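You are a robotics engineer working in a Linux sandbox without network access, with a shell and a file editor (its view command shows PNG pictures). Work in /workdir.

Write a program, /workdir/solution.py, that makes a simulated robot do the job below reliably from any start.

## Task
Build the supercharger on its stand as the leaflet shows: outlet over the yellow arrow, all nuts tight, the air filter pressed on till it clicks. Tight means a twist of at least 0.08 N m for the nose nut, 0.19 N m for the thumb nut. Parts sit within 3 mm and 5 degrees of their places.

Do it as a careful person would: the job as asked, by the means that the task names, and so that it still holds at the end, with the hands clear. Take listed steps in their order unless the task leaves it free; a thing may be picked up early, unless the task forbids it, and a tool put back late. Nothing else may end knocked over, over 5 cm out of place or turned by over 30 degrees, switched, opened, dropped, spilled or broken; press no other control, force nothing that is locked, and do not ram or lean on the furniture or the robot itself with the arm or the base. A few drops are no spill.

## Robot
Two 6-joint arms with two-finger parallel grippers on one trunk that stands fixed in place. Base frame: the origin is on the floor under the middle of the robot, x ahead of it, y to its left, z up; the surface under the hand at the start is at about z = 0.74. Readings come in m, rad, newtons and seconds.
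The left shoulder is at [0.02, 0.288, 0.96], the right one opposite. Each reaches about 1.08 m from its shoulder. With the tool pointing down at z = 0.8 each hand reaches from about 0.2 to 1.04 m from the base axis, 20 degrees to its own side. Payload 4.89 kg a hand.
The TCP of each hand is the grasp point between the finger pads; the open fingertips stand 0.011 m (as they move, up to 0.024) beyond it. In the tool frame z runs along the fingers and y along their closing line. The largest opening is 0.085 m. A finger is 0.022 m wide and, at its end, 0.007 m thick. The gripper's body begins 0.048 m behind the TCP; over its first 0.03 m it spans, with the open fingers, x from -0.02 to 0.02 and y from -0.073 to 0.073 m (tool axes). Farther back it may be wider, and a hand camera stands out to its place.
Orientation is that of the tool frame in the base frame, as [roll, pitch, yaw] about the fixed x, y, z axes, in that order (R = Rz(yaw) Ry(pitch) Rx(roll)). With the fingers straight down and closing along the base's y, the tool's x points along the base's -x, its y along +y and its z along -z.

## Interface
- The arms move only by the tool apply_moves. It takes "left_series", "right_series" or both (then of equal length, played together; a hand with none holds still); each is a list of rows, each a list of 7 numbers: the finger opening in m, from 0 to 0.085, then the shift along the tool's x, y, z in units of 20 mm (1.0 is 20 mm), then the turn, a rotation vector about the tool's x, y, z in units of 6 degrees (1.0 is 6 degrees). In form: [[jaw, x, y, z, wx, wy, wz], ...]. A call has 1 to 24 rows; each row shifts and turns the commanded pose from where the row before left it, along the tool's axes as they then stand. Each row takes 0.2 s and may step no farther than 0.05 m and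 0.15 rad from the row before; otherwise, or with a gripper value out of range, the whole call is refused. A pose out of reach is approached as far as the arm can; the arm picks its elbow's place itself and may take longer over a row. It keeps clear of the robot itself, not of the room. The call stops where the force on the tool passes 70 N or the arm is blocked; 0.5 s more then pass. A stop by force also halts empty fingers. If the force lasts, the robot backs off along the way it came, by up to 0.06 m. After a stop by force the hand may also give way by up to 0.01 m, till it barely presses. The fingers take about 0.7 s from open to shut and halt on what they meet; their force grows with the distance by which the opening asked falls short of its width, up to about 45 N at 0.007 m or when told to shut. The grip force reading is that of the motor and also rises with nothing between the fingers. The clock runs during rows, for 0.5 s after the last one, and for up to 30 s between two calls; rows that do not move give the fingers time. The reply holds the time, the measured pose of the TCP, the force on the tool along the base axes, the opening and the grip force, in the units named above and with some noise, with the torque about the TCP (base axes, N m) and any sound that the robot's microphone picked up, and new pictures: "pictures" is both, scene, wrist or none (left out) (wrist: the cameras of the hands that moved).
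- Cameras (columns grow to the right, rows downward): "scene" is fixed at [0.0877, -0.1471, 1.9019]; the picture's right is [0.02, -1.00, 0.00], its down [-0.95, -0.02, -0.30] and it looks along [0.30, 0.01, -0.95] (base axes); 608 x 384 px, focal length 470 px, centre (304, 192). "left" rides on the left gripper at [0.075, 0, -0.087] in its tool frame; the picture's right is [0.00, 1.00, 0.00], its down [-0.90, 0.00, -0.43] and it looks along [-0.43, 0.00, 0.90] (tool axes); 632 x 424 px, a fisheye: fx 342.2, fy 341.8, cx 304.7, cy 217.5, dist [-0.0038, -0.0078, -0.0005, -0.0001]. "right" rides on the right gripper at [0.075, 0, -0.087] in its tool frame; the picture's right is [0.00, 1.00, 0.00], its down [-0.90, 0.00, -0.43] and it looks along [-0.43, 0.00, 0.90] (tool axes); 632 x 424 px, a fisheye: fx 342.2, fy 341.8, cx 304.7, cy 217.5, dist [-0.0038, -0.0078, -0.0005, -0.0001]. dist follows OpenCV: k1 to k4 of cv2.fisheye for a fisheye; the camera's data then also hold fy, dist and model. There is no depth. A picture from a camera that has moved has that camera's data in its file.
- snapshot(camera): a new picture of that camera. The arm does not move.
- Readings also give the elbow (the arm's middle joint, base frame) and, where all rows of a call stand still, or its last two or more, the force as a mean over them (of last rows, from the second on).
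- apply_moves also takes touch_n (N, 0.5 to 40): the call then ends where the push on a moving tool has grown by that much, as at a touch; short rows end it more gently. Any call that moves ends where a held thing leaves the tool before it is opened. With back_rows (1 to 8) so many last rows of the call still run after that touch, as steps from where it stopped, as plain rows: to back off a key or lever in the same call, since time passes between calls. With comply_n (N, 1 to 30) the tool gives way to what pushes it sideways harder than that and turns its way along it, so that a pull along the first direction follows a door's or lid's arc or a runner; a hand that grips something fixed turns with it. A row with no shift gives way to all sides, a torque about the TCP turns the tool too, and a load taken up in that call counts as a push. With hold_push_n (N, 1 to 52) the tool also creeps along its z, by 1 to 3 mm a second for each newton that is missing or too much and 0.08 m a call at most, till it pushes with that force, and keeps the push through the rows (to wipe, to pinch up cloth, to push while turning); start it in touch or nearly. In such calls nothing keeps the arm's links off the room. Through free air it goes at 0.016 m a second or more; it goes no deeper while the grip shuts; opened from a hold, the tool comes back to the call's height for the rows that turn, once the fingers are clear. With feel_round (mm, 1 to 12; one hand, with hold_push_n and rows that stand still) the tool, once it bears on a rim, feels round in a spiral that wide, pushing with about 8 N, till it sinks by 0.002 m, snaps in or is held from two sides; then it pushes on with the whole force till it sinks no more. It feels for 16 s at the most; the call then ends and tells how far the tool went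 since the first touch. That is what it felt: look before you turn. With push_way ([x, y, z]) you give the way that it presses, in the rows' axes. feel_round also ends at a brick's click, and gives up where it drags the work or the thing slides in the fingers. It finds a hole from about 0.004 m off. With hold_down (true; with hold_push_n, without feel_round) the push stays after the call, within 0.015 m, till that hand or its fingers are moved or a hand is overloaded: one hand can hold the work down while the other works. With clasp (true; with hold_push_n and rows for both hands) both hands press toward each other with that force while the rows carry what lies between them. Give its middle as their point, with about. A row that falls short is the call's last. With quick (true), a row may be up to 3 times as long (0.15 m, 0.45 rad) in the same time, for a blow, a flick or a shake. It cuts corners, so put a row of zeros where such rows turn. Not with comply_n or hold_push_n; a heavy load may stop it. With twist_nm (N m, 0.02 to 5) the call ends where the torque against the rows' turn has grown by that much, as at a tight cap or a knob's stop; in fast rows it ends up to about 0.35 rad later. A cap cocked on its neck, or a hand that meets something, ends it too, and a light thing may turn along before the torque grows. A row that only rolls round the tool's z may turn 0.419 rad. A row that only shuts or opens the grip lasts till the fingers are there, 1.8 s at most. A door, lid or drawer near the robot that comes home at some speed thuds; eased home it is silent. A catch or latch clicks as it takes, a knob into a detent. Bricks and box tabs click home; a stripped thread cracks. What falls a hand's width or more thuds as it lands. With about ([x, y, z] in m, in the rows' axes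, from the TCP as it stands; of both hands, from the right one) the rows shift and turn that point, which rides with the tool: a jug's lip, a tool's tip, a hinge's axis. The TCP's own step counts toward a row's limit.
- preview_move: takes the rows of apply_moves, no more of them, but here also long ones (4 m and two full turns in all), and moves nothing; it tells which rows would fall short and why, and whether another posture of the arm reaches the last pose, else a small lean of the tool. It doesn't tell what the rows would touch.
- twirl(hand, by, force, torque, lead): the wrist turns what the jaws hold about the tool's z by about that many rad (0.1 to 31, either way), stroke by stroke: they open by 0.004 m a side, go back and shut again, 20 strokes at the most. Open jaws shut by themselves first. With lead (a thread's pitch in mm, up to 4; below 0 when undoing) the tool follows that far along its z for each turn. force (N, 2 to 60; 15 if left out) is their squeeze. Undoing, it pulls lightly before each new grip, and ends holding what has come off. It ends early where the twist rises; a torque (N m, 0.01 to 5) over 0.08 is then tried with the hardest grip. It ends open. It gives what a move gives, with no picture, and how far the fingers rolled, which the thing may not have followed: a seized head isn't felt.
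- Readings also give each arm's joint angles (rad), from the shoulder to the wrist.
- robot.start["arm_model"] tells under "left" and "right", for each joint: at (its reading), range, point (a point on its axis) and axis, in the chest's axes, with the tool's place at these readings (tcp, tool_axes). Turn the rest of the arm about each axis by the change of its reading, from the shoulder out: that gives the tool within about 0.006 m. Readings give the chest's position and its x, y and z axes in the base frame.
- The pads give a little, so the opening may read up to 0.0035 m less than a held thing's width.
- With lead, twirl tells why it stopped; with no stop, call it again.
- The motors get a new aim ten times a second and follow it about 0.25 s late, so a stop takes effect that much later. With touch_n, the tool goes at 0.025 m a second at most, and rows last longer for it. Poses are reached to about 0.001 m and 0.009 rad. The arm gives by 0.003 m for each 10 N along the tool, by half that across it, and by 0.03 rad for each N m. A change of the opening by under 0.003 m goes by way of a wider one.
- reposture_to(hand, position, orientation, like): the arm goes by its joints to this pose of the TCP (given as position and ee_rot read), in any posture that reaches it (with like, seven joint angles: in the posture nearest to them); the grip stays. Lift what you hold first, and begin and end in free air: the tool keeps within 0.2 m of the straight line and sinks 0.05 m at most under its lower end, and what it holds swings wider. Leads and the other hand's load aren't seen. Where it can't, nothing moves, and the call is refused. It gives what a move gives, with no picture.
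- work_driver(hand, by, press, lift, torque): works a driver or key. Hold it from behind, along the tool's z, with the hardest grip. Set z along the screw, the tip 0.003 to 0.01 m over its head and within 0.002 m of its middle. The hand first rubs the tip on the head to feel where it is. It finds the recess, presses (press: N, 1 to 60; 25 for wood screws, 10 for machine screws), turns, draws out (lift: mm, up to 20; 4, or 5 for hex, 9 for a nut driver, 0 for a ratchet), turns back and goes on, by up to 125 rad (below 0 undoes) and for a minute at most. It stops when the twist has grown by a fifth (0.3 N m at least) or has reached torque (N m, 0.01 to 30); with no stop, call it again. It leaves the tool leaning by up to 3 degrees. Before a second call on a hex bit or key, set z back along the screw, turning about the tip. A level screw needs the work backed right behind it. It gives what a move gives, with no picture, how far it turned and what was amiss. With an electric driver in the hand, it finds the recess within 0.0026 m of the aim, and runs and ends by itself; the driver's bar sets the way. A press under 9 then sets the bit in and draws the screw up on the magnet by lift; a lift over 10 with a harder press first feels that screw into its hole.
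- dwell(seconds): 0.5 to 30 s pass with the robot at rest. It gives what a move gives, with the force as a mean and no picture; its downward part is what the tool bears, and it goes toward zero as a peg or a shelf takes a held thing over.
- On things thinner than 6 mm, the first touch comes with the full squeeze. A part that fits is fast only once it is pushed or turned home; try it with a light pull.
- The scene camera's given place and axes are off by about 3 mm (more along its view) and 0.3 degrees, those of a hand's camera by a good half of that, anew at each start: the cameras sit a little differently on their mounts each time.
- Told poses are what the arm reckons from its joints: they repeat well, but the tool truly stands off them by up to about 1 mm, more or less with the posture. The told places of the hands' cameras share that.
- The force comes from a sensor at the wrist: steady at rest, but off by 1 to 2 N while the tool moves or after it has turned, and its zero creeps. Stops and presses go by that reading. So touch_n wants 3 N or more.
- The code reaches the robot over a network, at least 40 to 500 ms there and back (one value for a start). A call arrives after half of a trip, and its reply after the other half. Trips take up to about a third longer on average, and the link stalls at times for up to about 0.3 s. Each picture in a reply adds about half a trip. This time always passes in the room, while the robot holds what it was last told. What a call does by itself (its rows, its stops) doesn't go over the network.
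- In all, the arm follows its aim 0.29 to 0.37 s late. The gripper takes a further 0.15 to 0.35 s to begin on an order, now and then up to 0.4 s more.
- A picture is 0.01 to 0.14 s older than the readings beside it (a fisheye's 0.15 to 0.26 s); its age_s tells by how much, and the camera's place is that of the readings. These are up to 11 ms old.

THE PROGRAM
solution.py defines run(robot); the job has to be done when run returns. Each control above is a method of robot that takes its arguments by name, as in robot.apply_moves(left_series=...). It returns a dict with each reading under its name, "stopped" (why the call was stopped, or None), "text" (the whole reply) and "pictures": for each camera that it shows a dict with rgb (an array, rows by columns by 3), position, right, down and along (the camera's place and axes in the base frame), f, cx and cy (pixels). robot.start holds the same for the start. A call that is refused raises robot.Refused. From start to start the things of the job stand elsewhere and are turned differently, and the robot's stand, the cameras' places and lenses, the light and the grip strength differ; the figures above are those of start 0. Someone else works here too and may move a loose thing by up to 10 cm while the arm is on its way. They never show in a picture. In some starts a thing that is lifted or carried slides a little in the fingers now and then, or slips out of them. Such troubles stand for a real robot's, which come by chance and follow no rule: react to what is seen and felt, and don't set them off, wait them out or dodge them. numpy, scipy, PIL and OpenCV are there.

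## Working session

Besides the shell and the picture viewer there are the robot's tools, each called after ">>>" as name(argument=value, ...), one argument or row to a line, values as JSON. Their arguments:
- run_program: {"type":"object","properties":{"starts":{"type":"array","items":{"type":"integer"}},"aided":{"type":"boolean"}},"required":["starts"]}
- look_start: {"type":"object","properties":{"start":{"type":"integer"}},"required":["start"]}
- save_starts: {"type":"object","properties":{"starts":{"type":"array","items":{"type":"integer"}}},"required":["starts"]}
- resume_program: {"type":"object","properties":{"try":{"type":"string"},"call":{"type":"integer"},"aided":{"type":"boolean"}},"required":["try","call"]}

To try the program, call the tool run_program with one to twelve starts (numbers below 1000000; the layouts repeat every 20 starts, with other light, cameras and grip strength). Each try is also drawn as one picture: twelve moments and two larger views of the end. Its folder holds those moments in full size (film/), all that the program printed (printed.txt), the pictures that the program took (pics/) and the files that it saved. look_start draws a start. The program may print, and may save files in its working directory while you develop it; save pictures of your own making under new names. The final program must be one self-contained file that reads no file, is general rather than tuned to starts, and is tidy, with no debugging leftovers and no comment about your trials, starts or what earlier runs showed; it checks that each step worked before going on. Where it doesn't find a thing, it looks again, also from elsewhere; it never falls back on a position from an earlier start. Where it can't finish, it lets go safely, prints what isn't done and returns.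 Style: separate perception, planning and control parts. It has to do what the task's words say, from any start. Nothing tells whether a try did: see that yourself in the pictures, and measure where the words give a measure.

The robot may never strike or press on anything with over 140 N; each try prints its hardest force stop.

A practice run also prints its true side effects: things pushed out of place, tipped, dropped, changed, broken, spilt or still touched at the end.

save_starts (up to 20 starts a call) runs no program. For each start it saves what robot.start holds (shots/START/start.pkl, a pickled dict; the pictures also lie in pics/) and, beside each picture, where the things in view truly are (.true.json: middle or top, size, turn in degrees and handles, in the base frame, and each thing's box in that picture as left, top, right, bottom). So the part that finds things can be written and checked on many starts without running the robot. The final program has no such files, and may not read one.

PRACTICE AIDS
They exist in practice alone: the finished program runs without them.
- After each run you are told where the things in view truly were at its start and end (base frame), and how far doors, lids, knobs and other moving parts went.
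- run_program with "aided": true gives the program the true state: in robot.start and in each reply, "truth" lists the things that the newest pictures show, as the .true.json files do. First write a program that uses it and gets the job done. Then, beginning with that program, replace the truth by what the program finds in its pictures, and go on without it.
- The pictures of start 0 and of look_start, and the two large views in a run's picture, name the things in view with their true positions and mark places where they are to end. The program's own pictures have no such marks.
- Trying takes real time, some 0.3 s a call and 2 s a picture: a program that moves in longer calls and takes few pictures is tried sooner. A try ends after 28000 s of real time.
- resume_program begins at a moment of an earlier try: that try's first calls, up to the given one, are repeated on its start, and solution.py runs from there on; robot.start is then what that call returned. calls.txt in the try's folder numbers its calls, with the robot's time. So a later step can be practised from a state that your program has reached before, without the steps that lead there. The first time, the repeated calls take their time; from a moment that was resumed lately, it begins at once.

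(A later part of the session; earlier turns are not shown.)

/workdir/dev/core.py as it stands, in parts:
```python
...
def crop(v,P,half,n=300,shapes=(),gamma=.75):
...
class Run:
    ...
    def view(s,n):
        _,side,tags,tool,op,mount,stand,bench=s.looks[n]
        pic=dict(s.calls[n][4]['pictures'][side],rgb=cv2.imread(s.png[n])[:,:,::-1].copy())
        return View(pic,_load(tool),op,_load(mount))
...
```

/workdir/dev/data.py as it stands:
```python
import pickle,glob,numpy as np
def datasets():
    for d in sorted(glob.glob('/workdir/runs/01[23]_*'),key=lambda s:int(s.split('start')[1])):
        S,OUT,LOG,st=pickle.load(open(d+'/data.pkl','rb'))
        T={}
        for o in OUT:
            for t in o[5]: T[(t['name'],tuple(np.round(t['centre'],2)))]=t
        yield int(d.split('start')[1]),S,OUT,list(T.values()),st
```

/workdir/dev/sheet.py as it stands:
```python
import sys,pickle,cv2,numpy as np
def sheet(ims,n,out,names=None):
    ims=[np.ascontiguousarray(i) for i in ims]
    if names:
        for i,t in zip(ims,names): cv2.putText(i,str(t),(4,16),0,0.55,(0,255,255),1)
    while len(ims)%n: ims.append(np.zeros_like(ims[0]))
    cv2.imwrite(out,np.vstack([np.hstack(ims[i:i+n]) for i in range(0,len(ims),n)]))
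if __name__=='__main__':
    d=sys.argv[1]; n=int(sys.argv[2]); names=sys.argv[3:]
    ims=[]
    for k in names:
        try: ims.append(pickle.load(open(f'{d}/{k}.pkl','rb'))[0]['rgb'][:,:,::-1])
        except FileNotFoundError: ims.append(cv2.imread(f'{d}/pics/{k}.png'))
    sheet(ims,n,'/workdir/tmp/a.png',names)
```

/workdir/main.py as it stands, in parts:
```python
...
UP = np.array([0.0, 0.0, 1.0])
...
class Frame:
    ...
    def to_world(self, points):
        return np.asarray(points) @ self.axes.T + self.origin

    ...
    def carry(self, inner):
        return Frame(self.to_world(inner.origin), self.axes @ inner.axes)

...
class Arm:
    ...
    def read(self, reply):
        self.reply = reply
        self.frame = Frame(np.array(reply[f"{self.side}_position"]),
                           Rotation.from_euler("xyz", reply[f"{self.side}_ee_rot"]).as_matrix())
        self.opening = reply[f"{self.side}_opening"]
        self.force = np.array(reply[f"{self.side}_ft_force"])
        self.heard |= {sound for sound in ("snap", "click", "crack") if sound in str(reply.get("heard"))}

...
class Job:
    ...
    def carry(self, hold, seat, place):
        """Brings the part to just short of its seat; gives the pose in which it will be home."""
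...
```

```bash
cd /workdir; cat src/30_bench.py
```

```text
@dataclass(eq=False)
class Part:
    kind: Kind
    frame: Frame
    merit: float = 1.0     # how well the pictures showed it there
    sure: bool = True      # false after a fall or a mishap, till it has had a close look

    @property
    def middle(self):
        return self.frame.to_world(UP * self.kind.height / 2)

    @property
    def solids(self):
        return self.kind.shape.placed(self.frame)


def turns(count, span=2 * np.pi):
    return [Frame(axes=rot_z(span * i / count)) for i in range(count)]


def resting(kind, axes):
    """The frame of a part that rests with these axes, with its middle over the origin."""
    middle = UP * (kind.height / 2 if abs(axes[2, 2]) > 0.9 else kind.radius)
    return Frame(middle - axes[:, 2] * kind.height / 2, axes)


def rests(kind, toppled):
    """The ways in which a part is laid out, or may come to rest after a fall, each as a list of its turns."""
    if kind.symmetry:
        return [turns(24 // kind.symmetry, 2 * np.pi / kind.symmetry)]
    lying = [turn.carry(resting(kind, LYING)) for turn in (turns(10, np.pi) if kind.reversible else turns(20))]
    return [ways for ways, possible in (([Frame()], kind is not ROTOR and (toppled or kind is not COUPLER)),
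                                        (lying, kind is not WHEEL and (toppled or kind in (SPACER, COUPLER))),
                                        ([resting(kind, HEADFIRST)], toppled and kind in (THUMB_NUT, FILTER))) if possible]


def end_for_end(part):
    """The other way round in which a lying part would show much the same colours."""
    return Part(part.kind, part.frame.turned(rot_z(np.pi), part.frame.to_world(painted_middle(part.kind.shape))))


def measure(part, views, reaches=(6, 3, 2)):
    """A resting part at the place where its edges fit the pictures, with the merit of that sighting."""
    kind = part.kind
    views = [view for view in views if view.shows(part.middle)] or views
    turn = 0.1 if kind.symmetry or not part.frame.upright else 0
    fit = fit_edges(kind.shape, part.frame, views, [4 * MM, 4 * MM, 0, 0, 0, turn], reaches=reaches)
    colour = likeness(kind.shape, fit.frame.origin[None], fit.frame.axes, views)[0]
    return Part(kind, fit.frame, colour * fit.support)


def pinched(part, view):
    """Where a resting part is once the pads have shut on it, which should move it only along their closing line."""
    shape, level = part.kind.shape, rot_z(view.tool.yaw)
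    turn = 0.05 if part.kind.symmetry or not part.frame.upright else 0
    frame = part.frame.shifted(-view.tool.axes[:, 1] * view.tool.to_local(part.middle)[1])
    fit = fit_edges(shape, frame, [view], [0.3 * MM, MM, 0, 0, 0, turn], axes=level)
    others = [fit_edges(shape, frame.shifted(off * level[:, 0]), [view], [2 * MM, MM, 0, 0, 0, turn], axes=level)
              for off in mm(-10, -5, 0, 5, 10)] if fit.support < 0.75 else []
    return max([replace(fit, support=fit.support + 0.2)] + others, key=lambda fit: fit.support).frame


def seen_grip(kind, grip, view, usual=0.0):
    """How a part sits in the hand by one picture, given how it sat last and the support that its edges had then.

    A picture hardly tells how far off a thing is, so a slide is taken to go downward unless that fits badly.
    """
    level, last = rot_z(view.tool.yaw), view.tool.carry(grip)
    fit = fit_edges(kind.shape, last, [view], [0.2 * MM, 0.3 * MM, 2 * MM, 0, 0.005, 0], reaches=(4, 3, 2), axes=level)
    if fit.support < 0.78 * usual:
        pads = view.tool.to_world(mm(0, 0, 10))
        guesses = [last.turned(level @ rot_y(angle) @ level.T, pads).shifted(-slide * UP)
                   for angle in np.arange(-3, 4) * 5 * DEG for slide in mm(0, 5, 10, 16)]
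        fits = [fit_edges(kind.shape, guess, [view], [0.5 * MM, 0.5 * MM, 3 * MM, 0, 0.04, 0], reaches=(7, 4, 2), axes=level)
                for guess in guesses]
        best = max(fits, key=lambda fit: fit.support - 8 * last.distance_to(fit.frame))
        fit = best if best.support > fit.support + 0.12 else fit
    return replace(fit, frame=view.tool.relative(fit.frame))


def calibrate(stand, views):
    """The stand's true place and how one hand's camera sits on its mount, from several of its pictures."""
    stand = climb(STAND, stand, views, 8 * MM, 3 * DEG)[1]
    return fit_edges(STAND, stand, views, [5 * MM, 5 * MM, 0.1 * MM, 0, 0, 0.05], [2 * MM] * 3 + [0.003] * 3,
                     reaches=(8, 5, 3, 2, 2))


def find_stand(views):
    """The stand's rough place, or None."""
    spots = grid(np.arange(0.25, 1.1, 0.02), np.arange(-0.6, 0.6, 0.02), [BENCH_TOP])
    found = search(STAND, turns(24), spots, 0.02, views, 3)
    return found[0][1] if found and found[0][0] > 0.25 else None


class Bench:
    """What is known of the things on the bench."""
    BELIEVED = 0.16        # the least merit of a sighting that is the best on the whole bench
    PLAIN = 0.3            # and of one that was only compared with its surroundings
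    RANGE = 0.56           # how far from the stand parts are looked for

    def __init__(self, stand):
        self.stand = stand
        self.outline = self.rack = self.leaflet = self.cradle = None
        self.loose, self.seated = [], []
        self.refuted = []      # sightings that a closer look did not bear out
        self.balked = []       # poses in which a move came to nothing

    @property
    def top(self):
        return self.stand.origin[2]

    def missing(self, kind):
        return kind.count - sum(part.kind is kind for part in self.loose + self.seated)

    def spans(self, points):
        """Whether all the points are over the bench top or in front of it."""
        if self.outline is None:
            return True
        low, high = self.outline.min_bound, self.outline.max_bound
        return bool((points[:, :2] < high).all() and (points[:, 1] > low[1]).all())

    def on_stand(self, part):
        return abs(self.stand.to_local(part.middle)[:2]).max() < STAND.solids[0].bounds[1, 0] + part.kind.radius

    @property
    def fixtures(self):
        return STAND.placed(self.stand) + (RACK.placed(self.rack) if self.rack else [])

    def known_solids(self, but=None):
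        """The leaflet and all the parts that were found."""
        solids = LEAFLET.placed(self.leaflet) if self.leaflet else []
        return solids + [solid for part in self.loose + self.seated if part is not but for solid in part.solids]

    def in_front_of(self, part, eye):
        """The solids that may hide some of a part from the eye."""
        return [solid for solid in self.fixtures + self.known_solids(but=part)
                if np.hypot(*(solid.frame.to_world(solid.hull) - eye)[:, :2].T).min() < gap(part.middle, eye) + part.kind.radius]

    def floor(self, spots):
        height = np.full(len(spots), self.top)
        for frame, shape in ((self.stand, STAND), (self.rack, RACK)):
            if frame:
                low, high = shape.solids[0].bounds
                local = frame.to_local(spots)[:, :2]
                height[((local > low[:2]) & (local < high[:2])).all(1)] += high[2]
        return height

    def spots(self, step, near, within, radius=0.0):
        """Places where a thing of that radius could rest, each at the height of what it would rest on."""
        spots = grid(*[near[i] + np.arange(-within, within + step / 2, step) for i in (0, 1)], [self.top])
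        spots = spots[(np.hypot(*(spots - near)[:, :2].T) <= within) & (self.outline.find_simplex(spots[:, :2]) >= 0)
                      & (np.hypot(*(spots - self.stand.origin)[:, :2].T) > 0.04 + 1.2 * radius)]
        if self.leaflet:
            local = self.leaflet.to_local(spots)
            spots = spots[(local[:, 0] < 0) | (abs(local[:, 1]) > 0.21)]
        spots[:, 2] = self.floor(spots)
        return spots

    def find_outline(self, views):
        """The bench top is the largest patch that all pictures show in its colour."""
        ticks = [self.stand.origin[i] + np.arange(-0.7, 0.7, 0.01) for i in (0, 1)]
        cells = grid(*ticks, [self.top]).reshape(len(ticks[0]), -1, 3)
        pixels = [view.project(cells) for view in views]
        bare = sum(view.paint("bench", p) * view.sees(p, self.top) for view, p in zip(views, pixels))
        seen = sum(view.sees(p, self.top) for view, p in zip(views, pixels))
        patch = cv2.morphologyEx((bare > 0.7 * seen + 0.1).astype(np.uint8), cv2.MORPH_OPEN, np.ones((3, 3)))
        _, labels, stats, _ = cv2.connectedComponentsWithStats(patch)
        large = 1 + np.flatnonzero(stats[1:, cv2.CC_STAT_AREA] > 0.2 * stats[1:, cv2.CC_STAT_AREA].max())
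        middle, size, angle = cv2.minAreaRect(cells[np.isin(labels, large), :2].astype(np.float32))
        self.outline = Delaunay(cv2.boxPoints((middle, (size[0] + 0.02, size[1] + 0.02), angle)))

    def find_leaflet(self, views):
        facing_robot = [Frame(axes=rot_z(angle * DEG)) for angle in range(-40, 41, 8)]
        found = search(LEAFLET_FOOT, facing_robot, self.spots(0.02, self.stand.origin, 0.45), 0.02, views, 3)
        if found and found[0][0] > 0.3:
            spread = [10 * MM, 10 * MM, 0, 0, 0, 0.05]
            self.leaflet = fit_edges(LEAFLET, found[0][1], views, spread, reaches=(12, 6, 3)).frame

    def find_rack(self, views, near, within):
        """The rack, and the rotor that stands in it. A known rack is only given up for one with a plain rotor."""
        spots = self.spots(0.012, near, within) * [1, 1, 0] + self.top * UP
        places = [frame for _, frame in search(FULL_RACK, turns(24), spots, 0.012, views, 3)]
        fits = [fit_edges(FULL_RACK, frame, views, [5 * MM, 5 * MM, 0, 0, 0, 0.1], reaches=(7, 4, 2)) for frame in places]
        best = max(fits, key=lambda fit: fit.support, default=None)
        if best and best.support > 0.45:
            rotor = Part(ROTOR, best.frame.carry(ROTOR_IN_RACK))
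            filled = measure(rotor, views, (2,)).merit > (self.PLAIN if self.rack else self.BELIEVED)
            self.rack = best.frame if filled or not self.rack else self.rack
            self.loose += [rotor] * bool(filled)

    def sightings(self, kind, views, near, within, toppled):
        """Candidates for parts of a kind, the best first."""
        step = float(np.clip(0.7 * kind.radius, 5 * MM, 15 * MM))
        spots = self.spots(step, near, within, kind.radius)
        if kind is COUPLER:
            spots[:, 2] += CRADLE * (np.hypot(*(spots - self.cradle)[:, :2].T) < 0.02 if self.cradle is not None else 1)
        found = [measure(Part(kind, frame), views) for ways in rests(kind, toppled)
                 for _, frame in search(kind.shape, ways, spots, step, views, self.missing(kind) + 2)]
        found += [measure(end_for_end(part), views) for part in found if not (part.frame.upright or kind.reversible)]
        return sorted(found, key=lambda part: (
            any(other.kind is kind and gap(other.middle, part.middle) < 0.01 for other in self.refuted), -part.merit))

    def take_stock(self, views, near, within, toppled=False, least=BELIEVED):
        """Looks in the pictures for the parts that are missing; what is found is blotted out for the next ones."""
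        if self.missing(ROTOR):
            self.find_rack(views, near, within)
        views = [view.without(self.known_solids()).behind(self.fixtures) for view in views]
        for kind in filter(self.missing, PLAINEST_FIRST):
            bright = [] if kind is SPACER else STAND.placed(self.stand)[1:]
            for part in self.sightings(kind, [view.without(bright) for view in views], near, within, toppled):
                if self.missing(kind) and measure(part, views, (2,)).merit > least:
                    self.loose.append(replace(part, sure=not toppled))
                    views = [view.without(part.solids) for view in views]
                    if kind is COUPLER and self.cradle is None:
                        self.cradle = part.middle

    def forget(self, parts):
        self.refuted += parts
        self.loose = [part for part in self.loose if part not in parts]

    def reconsider(self, part, views):
        """Settles from close pictures where and how a part rests, or forgets it if they do not show it."""
        others = [solid for other in self.loose if other is not part for solid in other.solids]
        views = [view.without(others).behind(self.in_front_of(part, view.eye)) for view in views]
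        self.loose.remove(part)
        found = [measure(part, views)] + self.sightings(part.kind, views, part.middle, 0.03, True) if views else [part]
        best = max(found, key=lambda seen: seen.merit)
        (self.loose if best.merit > self.BELIEVED else self.refuted).append(replace(best, sure=True))

    def check(self, part, *views):
        """The part as all the pictures show it, or None if the first one does not show it near its place."""
        twins = [solid for other in self.loose if other.kind is part.kind and other is not part for solid in other.solids]
        views = [view.without(twins).behind(self.in_front_of(part, view.eye)) for view in views]
        around = grid(*[np.arange(-12, 13, 2)] * 2, [0]) * MM
        guesses = [part.frame] + [frame for view in views
                                  for _, frame in search(part.kind.shape, [part.frame], around, 2 * MM, [view], 2)]
        found, both = (max((measure(Part(part.kind, frame), some, (4, 3, 2)) for frame in guesses),
                           key=lambda seen: seen.merit * np.interp(gap(seen.middle, part.middle), mm(4, 12), [1, 0.55]))
                       for some in (views[:1], views))
        if found.merit < 0.75 * self.BELIEVED:
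            return None
        return both if both.merit > 0.7 * found.merit else found

    def seating(self, kind, place, way_out, views):
        """How well the pictures show a part at a place on the stand, and how far it stands off along the way out."""
        assembly = Shape(*STAND.placed(self.stand), *[solid for part in self.seated for solid in part.solids])
        shape = Shape(*kind.shape.solids, among=assembly.placed(place.inverse))
        axes = Rotation.align_vectors([way_out], [UP])[0].as_matrix()
        fit = fit_edges(shape, place, views, [0.3 * MM, 0.3 * MM, 2 * MM, 0, 0, 0], reaches=(4, 3, 2), axes=axes)
        return fit.support, float((fit.frame.origin - place.origin) @ way_out)

    def review(self, view, target):
        """Checks a part and its neighbours against a new picture, and follows those that were moved."""
        around = target.middle
        neighbours = [part for part in self.loose if gap(part.middle, around) < 0.14 and view.shows(part.middle)]
        doubted = [part for part in {target, *neighbours} if not self.check(part, view)]
        self.forget(doubted)
        if doubted:
            self.take_stock([view], around, 0.22, least=self.PLAIN)
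        self.loose += [part for part in doubted if part is not target and self.missing(part.kind)]
```

```bash
cd /workdir; cat dev/core.py; cat dev/seg.sh; cat dev/drops.py; cat dev/wrap.py | head -120
```

```text
import glob,sys,pickle,time
sys.path.insert(0,'/workdir/dev')
for _f in sorted(glob.glob('/workdir/src/*.py')): exec(compile(open(_f).read(),_f,'exec'))
from sheet import sheet
from data import datasets
np.set_printoptions(precision=2,suppress=True,linewidth=200)
TN={'long spacer':'spacer','sealed bearing':'bearing'}
KINDS=PLAINEST_FIRST; KN={k.name:k for k in KINDS}
def true_frame(t):
    k=KN[TN.get(t['name'],t['name'])]; c=np.array(t['centre']); yaw=t['yaw']*DEG
    if t['tilt']>45 or k is COUPLER:
        A=rot_z(yaw)@LYING; return k,Frame(c-A[:,2]*k.height/2,A)
    if k is VOLUTE: c=c-.0145*heading(yaw)
    return k,Frame(at_height(c,t['foot_top_z'][0]),rot_z(yaw))
def crop(v,P,half,n=300,shapes=(),gamma=.75):
    uv=v.project(np.array(P)); h=half*342/np.linalg.norm(P-v.eye); s=2*h/n
    M=np.array([[s,0,uv[0]-h],[0,s,uv[1]-h]])
    im=cv2.warpAffine(v.picture['rgb'][:,:,::-1].copy(),M,(n,n),flags=cv2.INTER_CUBIC|cv2.WARP_INVERSE_MAP)
    im=((im/255.)**gamma*255).astype(np.uint8)
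    for sh,f in shapes:
        p,_=sh.edges(f.to_local(v.eye))
        for q in (v.project(f.to_world(p))-(uv-h))/s: cv2.circle(im,tuple((q*8).astype(int)),6,(255,255,0),-1,cv2.LINE_AA,3)
    return im
def overlay(v,shapes):
    im=v.picture['rgb'][:,:,::-1].copy()
    for sh,f in shapes:
        p,_=sh.edges(f.to_local(v.eye))
        for q in v.project(f.to_world(p)):
            if abs(q).max()<2000: cv2.circle(im,tuple(np.round(q).astype(int)),0,(255,255,0),-1)
    return im
def dviews(OUT): return [View(o[2],Frame(o[3],o[4]),.085) for o in OUT]
def cviews(n,OUT):
    CAL=pickle.load(open('/workdir/tmp/cal.pkl','rb'))
    return [View(o[2],Frame(o[3],o[4]),.085,Frame(*CAL[n,o[1]][:2])) for o in OUT]
# per-primitive residual analysis: for each rim, fit dr and dz from misses
def prim_report(items):
    acc={}
    for sh,f,v in items:
        eye=f.to_local(v.eye); allp,_=sh.edges(eye); tree=cKDTree(allp)
        for si,s in enumerate(sh.solids):
            for ei,(p,t) in enumerate(s.edges(s.frame.to_local(eye))):
                P=s.frame.to_world(p); ok=tree.query(P)[0]<1e-7
                if ok.sum()<2: continue
                if isinstance(s,Tube):
                    key=('r%.1f'%(np.hypot(*p[0,:2])*1e3),'z%.1f'%(p[:,2].mean()*1e3),'side' if abs(t[0,2])>.5 else 'rim')
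                    rad=unit(p*[1,1,0])
                elif isinstance(s,Ball): key=('ball',); rad=unit(p)
                else:
                    if abs(t[0,2])>.5: continue
                    mid=s.bounds.mean(0); key=('box',str((np.ptp(s.bounds,axis=0)*1e3).round()),'hi' if p[0,2]>mid[2] else 'lo'); rad=unit((p.mean(0)-mid)*[1,1,0])*np.ones_like(p)
                A=f.axes@s.frame.axes; W=f.to_world(P[ok])
                shown,px,nn,miss=trace_edges(v,v.camera,W,t[ok]@A.T,2.5)
                a=((v.project(W+rad[ok]@A.T*1e-3)-px)*nn).sum(1); b=((v.project(W+A[:,2]*1e-3)-px)*nn).sum(1)
                acc.setdefault(key,[]).append(np.c_[a,b,miss][shown])
    for k,r in acc.items():
        r=np.vstack(r); g=np.isfinite(r[:,2])
        if g.sum()<10: continue
        x=least_squares(lambda x:np.r_[r[g,:2]@x-r[g,2],x*.3],[0,0],loss='cauchy',f_scale=.4); e=x.fun[:-2]
        print('  ',*k,'n',len(r),'found %.2f'%g.mean(),'dr,dz',x.x,'mad %.2f'%np.median(abs(e)))
def benches(want=()):
    C=pickle.load(open('/workdir/tmp/fix.pkl','rb'))
    for n,S,OUT,T,st in datasets():
        if want and n not in want: continue
        V=cviews(n,OUT); vs=[V[i] for i in (0,1,2,6,7,8)]
        B=Bench(Frame(S)); B.outline=C[n][0]; B.leaflet=Frame(*C[n][1]); B.rack=Frame(*C[n][2]); B.loose.append(Part(ROTOR,B.rack.carry(ROTOR_IN_RACK)))
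        yield n,B,vs,[true_frame(t) for t in T]
_w=open('/workdir/dev/wrap.py').read(); _KN=KN; exec(_w[_w.index('def _load'):_w.index('def _truth_of')])
class Run:
    def __init__(s,d):
        s.d=sorted(glob.glob(f'/workdir/runs/{d}*'))[0]; s.name=s.d.split('/')[-1]; s.log,looks=pickle.load(open(s.d+'/log.pkl','rb'))
        s.looks={l[0]:l for l in looks if l[1]!='grip'}; s.grips={l[0]:(KN[l[2]],_load(l[3]),_load(l[4])) for l in looks if l[1]=='grip'}; s.calls={l[0]:l for l in s.log}
        pngs=sorted((f for f in glob.glob(s.d+'/pics/*.png') if '/000_' not in f and 'scene' not in f),key=lambda f:int(f.split('/')[-1].split('_')[0]))
        snaps=[l[0] for l in s.log if l[1]=='snapshot' and l[3]['camera']!='scene']; s.png=dict(zip(snaps[::-1],pngs[::-1]))
    def view(s,n):
        _,side,tags,tool,op,mount,stand,bench=s.looks[n]
        pic=dict(s.calls[n][4]['pictures'][side],rgb=cv2.imread(s.png[n])[:,:,::-1].copy())
        return View(pic,_load(tool),op,_load(mount))
    def bench(s,n):
        B=_load(s.looks[n][7]); B.__dict__.setdefault('refuted',[]); B.__dict__.setdefault('balked',[]); B.__dict__.setdefault('cradle',None); return B
    def stand(s,n): return _load(s.looks[n][6])
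    def tags(s,n): return s.looks[n][2]
    def truth(s,n,kind,near):
        c=[true_frame(t) for t in s.calls[n][4].get('truth',[]) if TN.get(t['name'],t['name'])==kind.name]
        return min((f for k,f in c),key=lambda f:np.linalg.norm(f.origin-near),default=None)
def runs(pat):
    for d in sorted(glob.glob(f'/workdir/runs/{pat}*')):
        yield Run(d.split('/')[-1])
def survey_data(R):
    n,j=pickle.load(open(R.d+'/ck00.pkl','rb')); j=_load(j)
    T=[true_frame(t) for t in pickle.load(open(R.d+'/start.pkl','rb'))['truth'] if t['name'] in TN or t['name'] in KN]
    V=[R.view(m).remounted(j.arms[R.looks[m][1]].mount) for m in sorted(R.looks) if m<=n]
    return j,T,V
def reaches_of(R):
    s0=pickle.load(open(R.d+'/start.pkl','rb')); return {s:Reach(s0['arm_model'][s],np.array(s0['chest position'])) for s in ('right','left')}
#!/bin/bash
# seg.sh run from to [pattern]
awk -v a=$2 -v b=$3 '{if($1~/^[0-9]+$/)n=$1} n>=a&&n<=b' runs/$1/trace.txt | grep -E "${4:-.}" | sed -E 's/stopped=stopped in row//; s/the force on the tool changed.*/TOUCH/; s/T\[[^]]*\] //; s/ t[0-9]+ / /; s/the commanded pose.*//; s/ +/ /g' | cut -c1-${W:-170}

def drops(job,rec):
    job.survey(); B=job.bench; rng=np.random.default_rng(int(abs(B.stand.origin[0])*1e7)%99991)
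    def state(kind,near):
        t=_truth_of(rec,kind,near); return t and '%s tilt %s'%(np.array(t['centre'])*1e3,t['tilt'])
    for kind in CFG['kinds']:
        kind=_KN[kind]; step=[s for s in LEAFLET_STEPS if s.kind is kind][0]
        try:
            parts=[p for p in B.loose if p.kind is kind]
            if not parts: continue
            plan,views=job.approach([parts[rng.integers(len(parts))]],step.on(B.stand)); hold=job.pick(plan,views); arm=job.arm
            h=rng.uniform(.05,.15); tilt=rng.uniform(20,35)*DEG; before=[p.middle for p in B.loose if p.kind is kind]
            arm.move(arm.pose.shifted(h*UP)); arm.move(replace(arm.pose,tilt=tilt if arm.reach.allows(replace(arm.pose,tilt=tilt)) else 0.))
            arm.set_jaws(hold.width+8*MM); arm.let_go()
            rec.note('## DROP',kind.name,'h %.0f tilt %.0f from'%(h*1e3,tilt/DEG),hold.part.middle*1e3,'call',rec.n)
        except (Setback,rec.Refused) as e:
            rec.note('## PICK FAILED',kind.name,e); job.recover(kind,e); job.keep_track(kind); continue
        done=False
        for i in range(6):
            try:
                job.keep_track(kind)
                new=[p for p in B.loose if p.kind is kind and all(gap(p.middle,q)>.008 for q in before)]
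                if not new: rec.note('## not found',kind.name,state(kind,hold.part.middle)); continue
                p=new[0]; rec.note('## has',kind.name,p.middle*1e3,'axis z %.0f merit %.2f'%(p.frame.axes[2,2],p.merit),'true',state(kind,p.middle),'call',rec.n)
                if Spare(kind,Frame(),0).quarters_off(p.frame)==0 and any(ranked_plans(B,job.reaches,[p],step.on(B.stand),None)):
                    done=True; break
                job.set_aside([p])
            except (Setback,rec.Refused) as e: job.recover(kind,e)
        rec.note('## RESULT',kind.name,'ok' if done else 'FAILED',state(kind,p.middle) if done else '','call',rec.n); pickle.dump((rec.log,rec.looks),open('log.pkl','wb'))
    if CFG.get('perch'): perch(job,rec,rng)

def perch(job,rec,rng):
    B=job.bench; step=LEAFLET_STEPS[0]
    plan,views=job.approach([p for p in B.loose if p.kind is ROTOR],step.on(B.stand)); arm=job.arm
    seat,place=step.on(arm.stand),arm.stand.carry(B.stand.relative(plan.place)); hold=job.pick(plan,views); home=job.carry(hold,seat,place)
    def st():
        arm.look(); t=_truth_of(rec,ROTOR,place.origin); c=(np.array(t['centre'])-place.origin-UP*.072)*1e3; return c,t['tilt']
    for k in range(CFG['perch']):
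        arm.feel(home.shifted(.004*UP),6)
        z=(arm.frame.origin-home.p)[2]*1e3; off=[0,4,7][k%3]*MM*heading(rng.uniform(0,6.28))
        if z>5.5: arm.move(arm.pose.shifted(off),stride=2*MM)
        z2=(arm.frame.origin-home.p)[2]*1e3; arm.let_go(); c,t=st(); out='## PERCH z %.1f %.1f off %.0f released %s tilt %s'%(z,z2,np.linalg.norm(off)*1e3,c,t)
        y0=arm.reach.bearing(place.origin)
        for i,yaw in enumerate((y0,y0+90*DEG,y0-45*DEG,y0+45*DEG)):
            if c[2]<3: break
            g=pinch(place.origin+(ROTOR.hold+.008)*UP,yaw,0.,.01); arm.jaws=.034; arm.go(g.shifted(.03*UP)); arm.go(g)
            arm.set_jaws(.0125 if k%2 else .007); c,t=st(); out+=' | %s %s'%('loose' if k%2 else 'shut',c); arm.set_jaws(.034); c,t=st(); out+=' open %s %s'%(c,t)
        rec.note(out)
        if c[2]>3: break
        home=pinch(place.origin+ROTOR.hold*UP,y0,0.,.01); arm.jaws=arm.spread=.022; arm.go(home.shifted(.04*UP)); arm.go(home)
        if not arm.shut_on(.01): break
        arm.move(arm.pose.shifted(.012*UP),stride=4*MM); home=home.shifted(.8*MM*heading(rng.uniform(0,6.28))); arm.move(home.shifted(.012*UP))
# dev recorder; exec'd after the sources.  CFG = dict(stop=n steps, resume=path, after=callable)
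import pickle,sys,time as _t,io,traceback,os
np.set_printoptions(precision=1,suppress=True,linewidth=200)
_KN={k.name:k for k in PLAINEST_FIRST}; _SH={'STAND':STAND}
class Rec:
    def __init__(s,robot): s.r=robot; s.start=robot.start; s.Refused=robot.Refused; s.n=0; s.log=[]; s.t=robot.start['time_s']; s.truth=robot.start.get('truth'); s.f=open('trace.txt','a')
    def note(s,*a): print(*a,file=s.f); s.f.flush()
    def __getattr__(s,name):
        fn=getattr(s.r,name)
        def call(**k):
            fr=sys._getframe(1); tags=[]
            while fr and len(tags)<6:
                if fr.f_code.co_name not in ('play','call','<lambda>','<listcomp>','w'): tags.append(fr.f_code.co_name)
                fr=fr.f_back
            s.n+=1
            try: r=fn(**k)
            except s.Refused as e: s.note(s.n,'REFUSED',name,tags,e); raise
            s.t=r.get('time_s',s.t); s.truth=r.get('truth') or s.truth
            lite={a:b for a,b in r.items() if a!='pictures'}; lite['pictures']={c:{a:b for a,b in p.items() if a!='rgb'} for c,p in (r.get('pictures') or {}).items()}
            s.log.append((s.n,name,tags,k,lite))
            side='left' if 'left_series' in k or k.get('hand')=='left' else 'right'; line='%d t%.0f %s'%(s.n,s.t,'<'.join(tags[:3]))
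            if side+'_position' in r and name!='preview_move':
                line+=' %s n%d p%s F%s T%s o%.1f'%(side[0],len(k.get(side+'_series',[])),np.array(r[side+'_position'])*1e3,np.array(r[side+'_ft_force']),(np.array(r[side+'_ft_torque'])*1e3).round().astype(int),r[side+'_opening']*1e3)
                line+=''.join(' %s=%s'%(a,str(b)[:140]) for a,b in r.items() if b is not None and (a=='stopped' or a not in s.start and 'mean' not in a and 'allow' not in a and 'stopped in' not in a))
            elif name=='preview_move' and 'fall short' in r['text']: line+=' '+r['text'][:150]
            s.note(line); return r
        return call
class Pk(pickle.Pickler):
    def persistent_id(s,o):
        if isinstance(o,Kind): return ('kind',o.name)
        if isinstance(o,Rec): return ('robot',0)
        if isinstance(o,type) and o.__name__ in globals() and globals()[o.__name__] is o and o.__module__==Frame.__module__: return ('cls',o.__name__)
def _dump(o):
    if isinstance(o,Kind): return ('K',o.name)
    if isinstance(o,Rec): return ('R',)
    if isinstance(o,(Frame,Part,Bench,Arm,Reach,Seat,Pose,Job,Hold,Plan)): return ('O',type(o).__name__,{a:_dump(b) for a,b in vars(o).items() if a not in ('reply','choices','lookout_yaws') and not callable(b) and not(a=='frame' and isinstance(o,Pose))})
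    if isinstance(o,list): return ('L',[_dump(x) for x in o])
    if isinstance(o,dict): return ('D',{a:_dump(b) for a,b in o.items()})
    return ('V',o)
def _load(d,rec=None):
    if d[0]=='K': return _KN[d[1]]
    if d[0]=='R': return rec
    if d[0]=='O':
        o=object.__new__(globals()[d[1]]); o.__dict__.update({a:_load(b,rec) for a,b in d[2].items()}); return o
    if d[0]=='L': return [_load(x,rec) for x in d[1]]
    if d[0]=='D': return {a:_load(b,rec) for a,b in d[1].items()}
    return d[1]
def _truth_of(rec,kind,p):
    nm={'spacer':'long spacer','bearing':'sealed bearing'}.get(kind.name,kind.name)
    c=[t for t in rec.truth or [] if t['name']==nm]
    return min(c,key=lambda t:np.linalg.norm(np.array(t['centre'])-p)) if c else None
class _Stop(BaseException): pass
def run(robot):
    rec=Rec(robot)
    if CFG.get('resume'):
        f=os.path.dirname(CFG['resume'])+'/start.pkl'; s0=pickle.load(open(f,'rb')); rec.start={**s0,**robot.start,'pictures':s0['pictures']}
    pickle.dump({**rec.start,'pictures':{c:{a:b for a,b in p.items() if a!='rgb'} for c,p in rec.start['pictures'].items()}},open('start.pkl','wb'))
    job=Job(rec); looks=rec.looks=[]; T0=_t.time()
    if CFG.get('resume'):
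        n,d=pickle.load(open(CFG['resume'],'rb')); old=_load(d,rec); rec.n=n
        job.bench=old.bench; job.bench.__dict__.setdefault('cradle',None); job.steps=list(LEAFLET_STEPS[len(LEAFLET_STEPS)-len(old.steps):]); job.arm=job.arms[old.arm.side]
        for s_,a in job.arms.items(): o=old.arms[s_]; a.mount,a.stand,a.jaws,a.tool_in_camera=o.mount,o.stand,o.jaws,o.tool_in_camera
    def wrapm(cls,name,post):
        f=getattr(cls,name)
        def w(*a,**k):
            r=f(*a,**k); post(r,*a,**k); return r
        setattr(cls,name,w)
    def wrapf(name,post):
        f=globals()[name]
        def w(*a,**k):
            r=f(*a,**k); post(r,*a,**k); return r
        globals()[name]=w
    def ck(*a,**k):
        done=len(LEAFLET_STEPS)-len(job.steps)+(1 if len(a)>2 else 0); steps=job.steps; job.steps=list(LEAFLET_STEPS[done:])
        pickle.dump((rec.n,_dump(job)),open('ck%02d.pkl'%done,'wb')); job.steps=steps
        msg='== done %d call %d t%.0f real %.0f'%(done,rec.n,rec.t,_t.time()-T0)
        if len(a)>2 and rec.truth:
            p=job.bench.seated[-1]; t=_truth_of(rec,p.kind,p.middle)
            if t: msg+=' %s truth-seat %s tilt %s'%(p.kind.name,(np.array(t['centre'])-p.middle)*1e3,t['tilt'])
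        elif len(a)<=2: msg+=' '+' '.join('%s%d'%(p.kind.name.split()[-1][:3],p.merit*100) for p in job.bench.loose)
        rec.note(msg); save()
        if done>=CFG.get('stop',99): raise _Stop
    def save(): pickle.dump((rec.log,looks),open('log.pkl','wb'))
    wrapm(Job,'survey',ck); wrapm(Job,'clear_stand',lambda *a:rec.note('== cleared call %d'%rec.n)); wrapm(Job,'do_step',ck)
    wrapm(Arm,'look',lambda v,arm:looks.append((rec.n,arm.side,rec.log[-1][2],_dump(v.tool),arm.opening,_dump(arm.mount),_dump(arm.stand),_dump(job.bench))))
    def chk(r,b,part,*view):
        q=r or part; t=_truth_of(rec,part.kind,q.middle); rec.note('   check',part.kind.name,bool(r),'%.2f'%q.merit,'moved %.1f'%(gap(q.middle,part.middle)*1e3),(q.middle-t['centre'])*1e3 if t else '')
    wrapm(Bench,'check',chk)
    def tr(kind,grip,view):
        m=view.tool.carry(grip).to_world(UP*kind.height/2); t=_truth_of(rec,kind,m)
        return 'true-seen %s tilt %s'%((np.array(t['centre'])-m)@view.tool.axes*1e3,t['tilt']) if t else ''
    def sg(r,kind,grip,view,*a,**k):
        rec.note('   seen_grip',kind.name,'at',r.frame.origin*1e3,'d',(r.frame.origin-grip.origin)*1e3,'rot %.1f'%(Rotation.from_matrix(r.frame.axes@grip.axes.T).as_rotvec()[1]/DEG),'sup %.2f'%r.support,tr(kind,r.frame,view)); looks.append((rec.n,'grip',kind.name,_dump(grip),_dump(r.frame)))
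    wrapf('seen_grip',sg)
    wrapm(Bench,'seating',lambda r,b,k,*a:rec.note('   seating',k.name,'%.2f %+.1f'%(r[0],r[1]*1e3)))
    wrapm(Arm,'tighten',lambda r,*a:rec.note('   twist %.2f'%r))
    _so=Job.slide_on
    def so(arm,seat,home,end):
        r=_so(arm,seat,home,end); rec.note('   slid',seat.kind.name,'short %.1f end %.1f'%(r*1e3,end*1e3)); return r
    Job.slide_on=staticmethod(so)
    def pr(*a): rec.note('   PRINT',*a); sys.stdout.write('%d '%rec.n+' '.join(map(str,a))+'\n')
    globals()['print']=lambda *a,**k: pr(*a) if not k else __import__('builtins').print(*a,**k)
    wrapm(Job,'choose',lambda p,*a:rec.note('   plan',p.part.kind.name,p.side,'yaw %.0f tilt %.0f > yaw %.0f tilt %.0f'%(wrap(p.pick.yaw)/DEG,p.pick.tilt/DEG,p.home.yaw/DEG,p.home.tilt/DEG)))
    try:
        if CFG.get('before'): CFG['before'](job,rec)
        else: job.build()
    except _Stop: pass
    except Exception: print(traceback.format_exc()[-1500:])
    finally: save()
    if CFG.get('after'):
        try: CFG['after'](job,rec)
        finally: save()
```

```bash
cd /workdir; dev/seg.sh 027_start4 112 132 | cut -c1-330
```

```text
112 move<go<settle l n1 p[672.8 336.9 768. ] F[ 0. 0.1 -0.1] o25.5
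113 set_jaws<shut_on<pick l n1 p[672.8 337. 768. ] F[ 0.1 -0.2 0. ] o12.7
114 look<pick<transfer
 seen_grip spacer at [-29.1 -0.6 50.8] d [-0.1 -0. -0.1] rot -0.1 sup 0.60 true-seen [-1. -0.6 0.9] tilt 90
115 move<carry<fit l n3 p[672.4 337.1 798.1] F[ 0.1 0. -0.7] o12.7
116 move<travel<carry l n2 p[672.2 337. 885. ] F[ 0.1 -0.3 -0.6] o12.7
117 move<travel<carry l n19 p[ 726.4 -200.3 885. ] F[ 3. -1.3 -8.5] o12.7
118 move<go<travel l n2 p[ 726.5 -200. 814.5] F[ 3.6 -1.5 -8.1] o12.7
119 look<check_grip<carry
 seen_grip spacer at [-16. -0.8 57.6] d [13.1 -0.1 6.8] rot 16.7 sup 0.89 true-seen [-6.5 0.5 0.8] tilt 177
120 move<go<settle l n3 p[ 726.6 -201.6 802.2] F[ 2.5 -1.7 -8.1] o12.7
121 move<go<settle l n1 p[ 726.7 -201.7 801.3] F[ 2.3 -1.8 -7.7] o12.7
122 move<feel<fit l n3 p[ 726.8 -201.8 801.3] F[ 0.1 -0.4 0.7] o12.7 3 (left hand): TOUCH
123 set_jaws<let_go<transfer l n1 p[ 726.7 -201.7 801.3] F[ 0.5 0.3 -0.3] o26.0
124 move<let_go<transfer l n2 p[ 732.8 -185.3 825.6] F[ 0.1 0. -0.6] o26.0
125 move<travel<look_at l n2 p[ 732.8 -185.7 887.9] F[ 0.1 0. -0.3] o85.3
126 move<go<travel l n9 p[ 726.4 -184. 887.2] F[-0.2 -0.1 0.6] o85.3 left hand out of reach, approached as far as the arm can=row 2 (row 2: joint 3 at its end (1 is at th
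127 move<go<travel l n7 p[ 725. -183.2 886.9] F[ 0. -0.1 1.1] o85.3 left hand out of reach, approached as far as the arm can=row 1 (row 1: joint 3 at its end (1 is at the
 PRINT spacer: the left hand did not get through
128 set_jaws<let_go<recover l n1 p[ 725.1 -183.2 887.1] F[ 0. -0.1 0.9] o85.3
129 move<let_go<recover l n2 p[ 726.1 -179.6 893.1] F[-0.1 0.4 0.9] o85.3 left hand out of reach, approached as far as the arm can=row 1 (row 1: joint 3 at its end (1 is 
130 move<travel<look_at l n10 p[ 725.7 -178.7 892.9] F[-0.2 -0.1 0.8] o85.3 left hand out of reach, approached as far as the arm can=row 1 (row 1: joint 3 at its end (1 i
131 move<go<travel l n20 p[ 724.4 -178.5 893.2] F[-0.3 0. 1.2] o85.3 left hand out of reach, approached as far as the arm can=row 1 (row 1: joint 3 at its end (1 is at th
132 move<go<travel l n20 p[ 723.9 -177.5 892.3] F[0.1 0. 1.3] o85.3 left hand out of reach, approached as far as the arm can=row 1 (row 1: joint 3 at its end (1 is at the
 PRINT spacer: the left hand did not get through
```

```bash
cd /workdir; dev/seg.sh 027_start12 366 380 | cut -c1-200; cat > tmp/sg.py <<'E'
exec(open('dev/core.py').read())
ims=[]
for d,ns in (('027_start4',(114,119)),('027_start12',None)):
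    R=Run(d)
    if ns is None: ns=[n for n in R.grips if 360<n<380]
    for n in ns:
        k,g0,g1=R.grips[n]; v=R.view(n); P=v.tool.carry(g0).to_world(UP*k.height/2)
        ims+= [crop(v,P,.045,330,[]),crop(v,P,.045,330,[(k.shape,v.tool.carry(g0))]),crop(v,P,.045,330,[(k.shape,v.tool.carry(g1))])]
cv2.imwrite('tmp/a.png',np.vstack([np.hstack(ims[i:i+3]) for i in range(0,len(ims),3)]))
E
rm -f tmp/a.png; python3 tmp/sg.py; sed -n '/^def fit_edges/,/^def search/p' src/20_see.py
```

```text
366 move<go<settle l n1 p[498.1 263.8 794.7] F[2.4 0.7 2.5] o25.2
367 move<feel<pick l n8 p[519.2 257.8 767.3] F[-0.2 -0.5 -0.8] o25.2
368 set_jaws<shut_on<pick l n1 p[519.2 257.9 767.2] F[ 0. 0.7 -0.6] o12.8
369 look<pick<transfer
 seen_grip spacer at [-22.2 0.7 43.9] d [-0.1 0. -0.1] rot -0.0 sup 0.60 true-seen [-7. 0.4 5.8] tilt 90
370 move<carry<fit l n3 p[518.8 257.8 797.2] F[-0.2 -1. -2.2] o12.8
371 move<travel<carry l n4 p[519. 257.7 946.2] F[-0.3 -0.8 -1.8] o12.8
372 move<travel<carry l n22 p[ 668.8 -145.8 946.2] F[-1.6 -3.4 -1.7] o12.8
373 move<go<travel l n3 p[ 668.9 -146.1 804.6] F[-0.7 -4. -1.3] o12.8
374 look<check_grip<carry
 seen_grip spacer at [-12.8 -0.2 48.4] d [ 9.4 -0.9 4.5] rot 16.8 sup 0.89 true-seen [-10.5 -0.4 6.8] tilt 180
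375 move<go<settle l n3 p[ 674.1 -145.6 799.5] F[ 1.1 -2.1 10.9] o12.8
376 move<go<settle l n1 p[ 672.8 -146.1 799.1] F[ 0.7 -2.2 22.2] o12.8
377 move<feel<put_back l n5 p[ 672.2 -145. 808.1] F[-0.2 0. 0.2] o12.8
378 look<check_grip<put_back
 seen_grip spacer at [-12.6 -0.1 58.4] d [0.2 0.1 9.9] rot 5.7 sup 1.00 true-seen [-5.7 -0.8 0. ] tilt 170
379 move<travel<put_back l n4 p[ 672.7 -145.8 955.5] F[-0.9 -0.1 -1. ] o12.8
380 move<travel<put_back l n22 p[517.4 258.1 957.3] F[1.7 4. 0.8] o12.8
def fit_edges(shape, frame, views, spread, mount_spread=(0,) * 6, reaches=(5, 3, 2, 2), axes=np.eye(3)):
    """Moves a shape onto the edges in the pictures.

    The spreads say how far the shape may shift along and turn about the given axes, and the camera likewise.
    """
    spread = np.r_[spread, mount_spread]
    free = np.flatnonzero(spread)
    pivot = Frame(frame.origin, axes)

    def place(x):
        values = np.zeros(12)
        values[free] = x * spread[free]
        return pivot.stepped(values[:6]).carry(pivot.relative(frame)), Frame().stepped(values[6:])

    def residuals(x, traces):
        moved, mount = place(x)
        out = [((view.project(moved.to_world(points), view.camera.carry(mount)) - pixels) * normals).sum(1)
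               for view, points, pixels, normals in traces]
        out = [2.5 * np.sign(e) * np.sqrt(np.log1p((e / softness) ** 2) * 30 / max(len(e), 30)) * softness
               for e in out]
        return np.concatenate(out + [x])

    x = np.zeros(len(free))
    outlines = [(view, *shape.edges(frame.to_local(view.eye))) for view in views]
    for reach in reaches:
        moved, mount = place(x)
        softness, traces, misses = reach / 4, [], [[]]
        for view, points, tangents in (outline for outline in outlines if len(outline[1])):
            shown, pixels, normals, miss = trace_edges(view, view.camera.carry(mount), moved.to_world(points),
                                                       tangents @ moved.axes.T, reach)
            misses.append(miss[shown])
            good = shown & np.isfinite(miss)
            traces.append((view, points[good], (pixels + miss[:, None] * normals)[good], normals[good]))
        x = least_squares(residuals, x, args=(traces,), max_nfev=12).x
    misses = np.concatenate(misses)
    return Fit(*place(x), float((abs(misses) < 1.2).sum() / max(len(misses), 20)))
```

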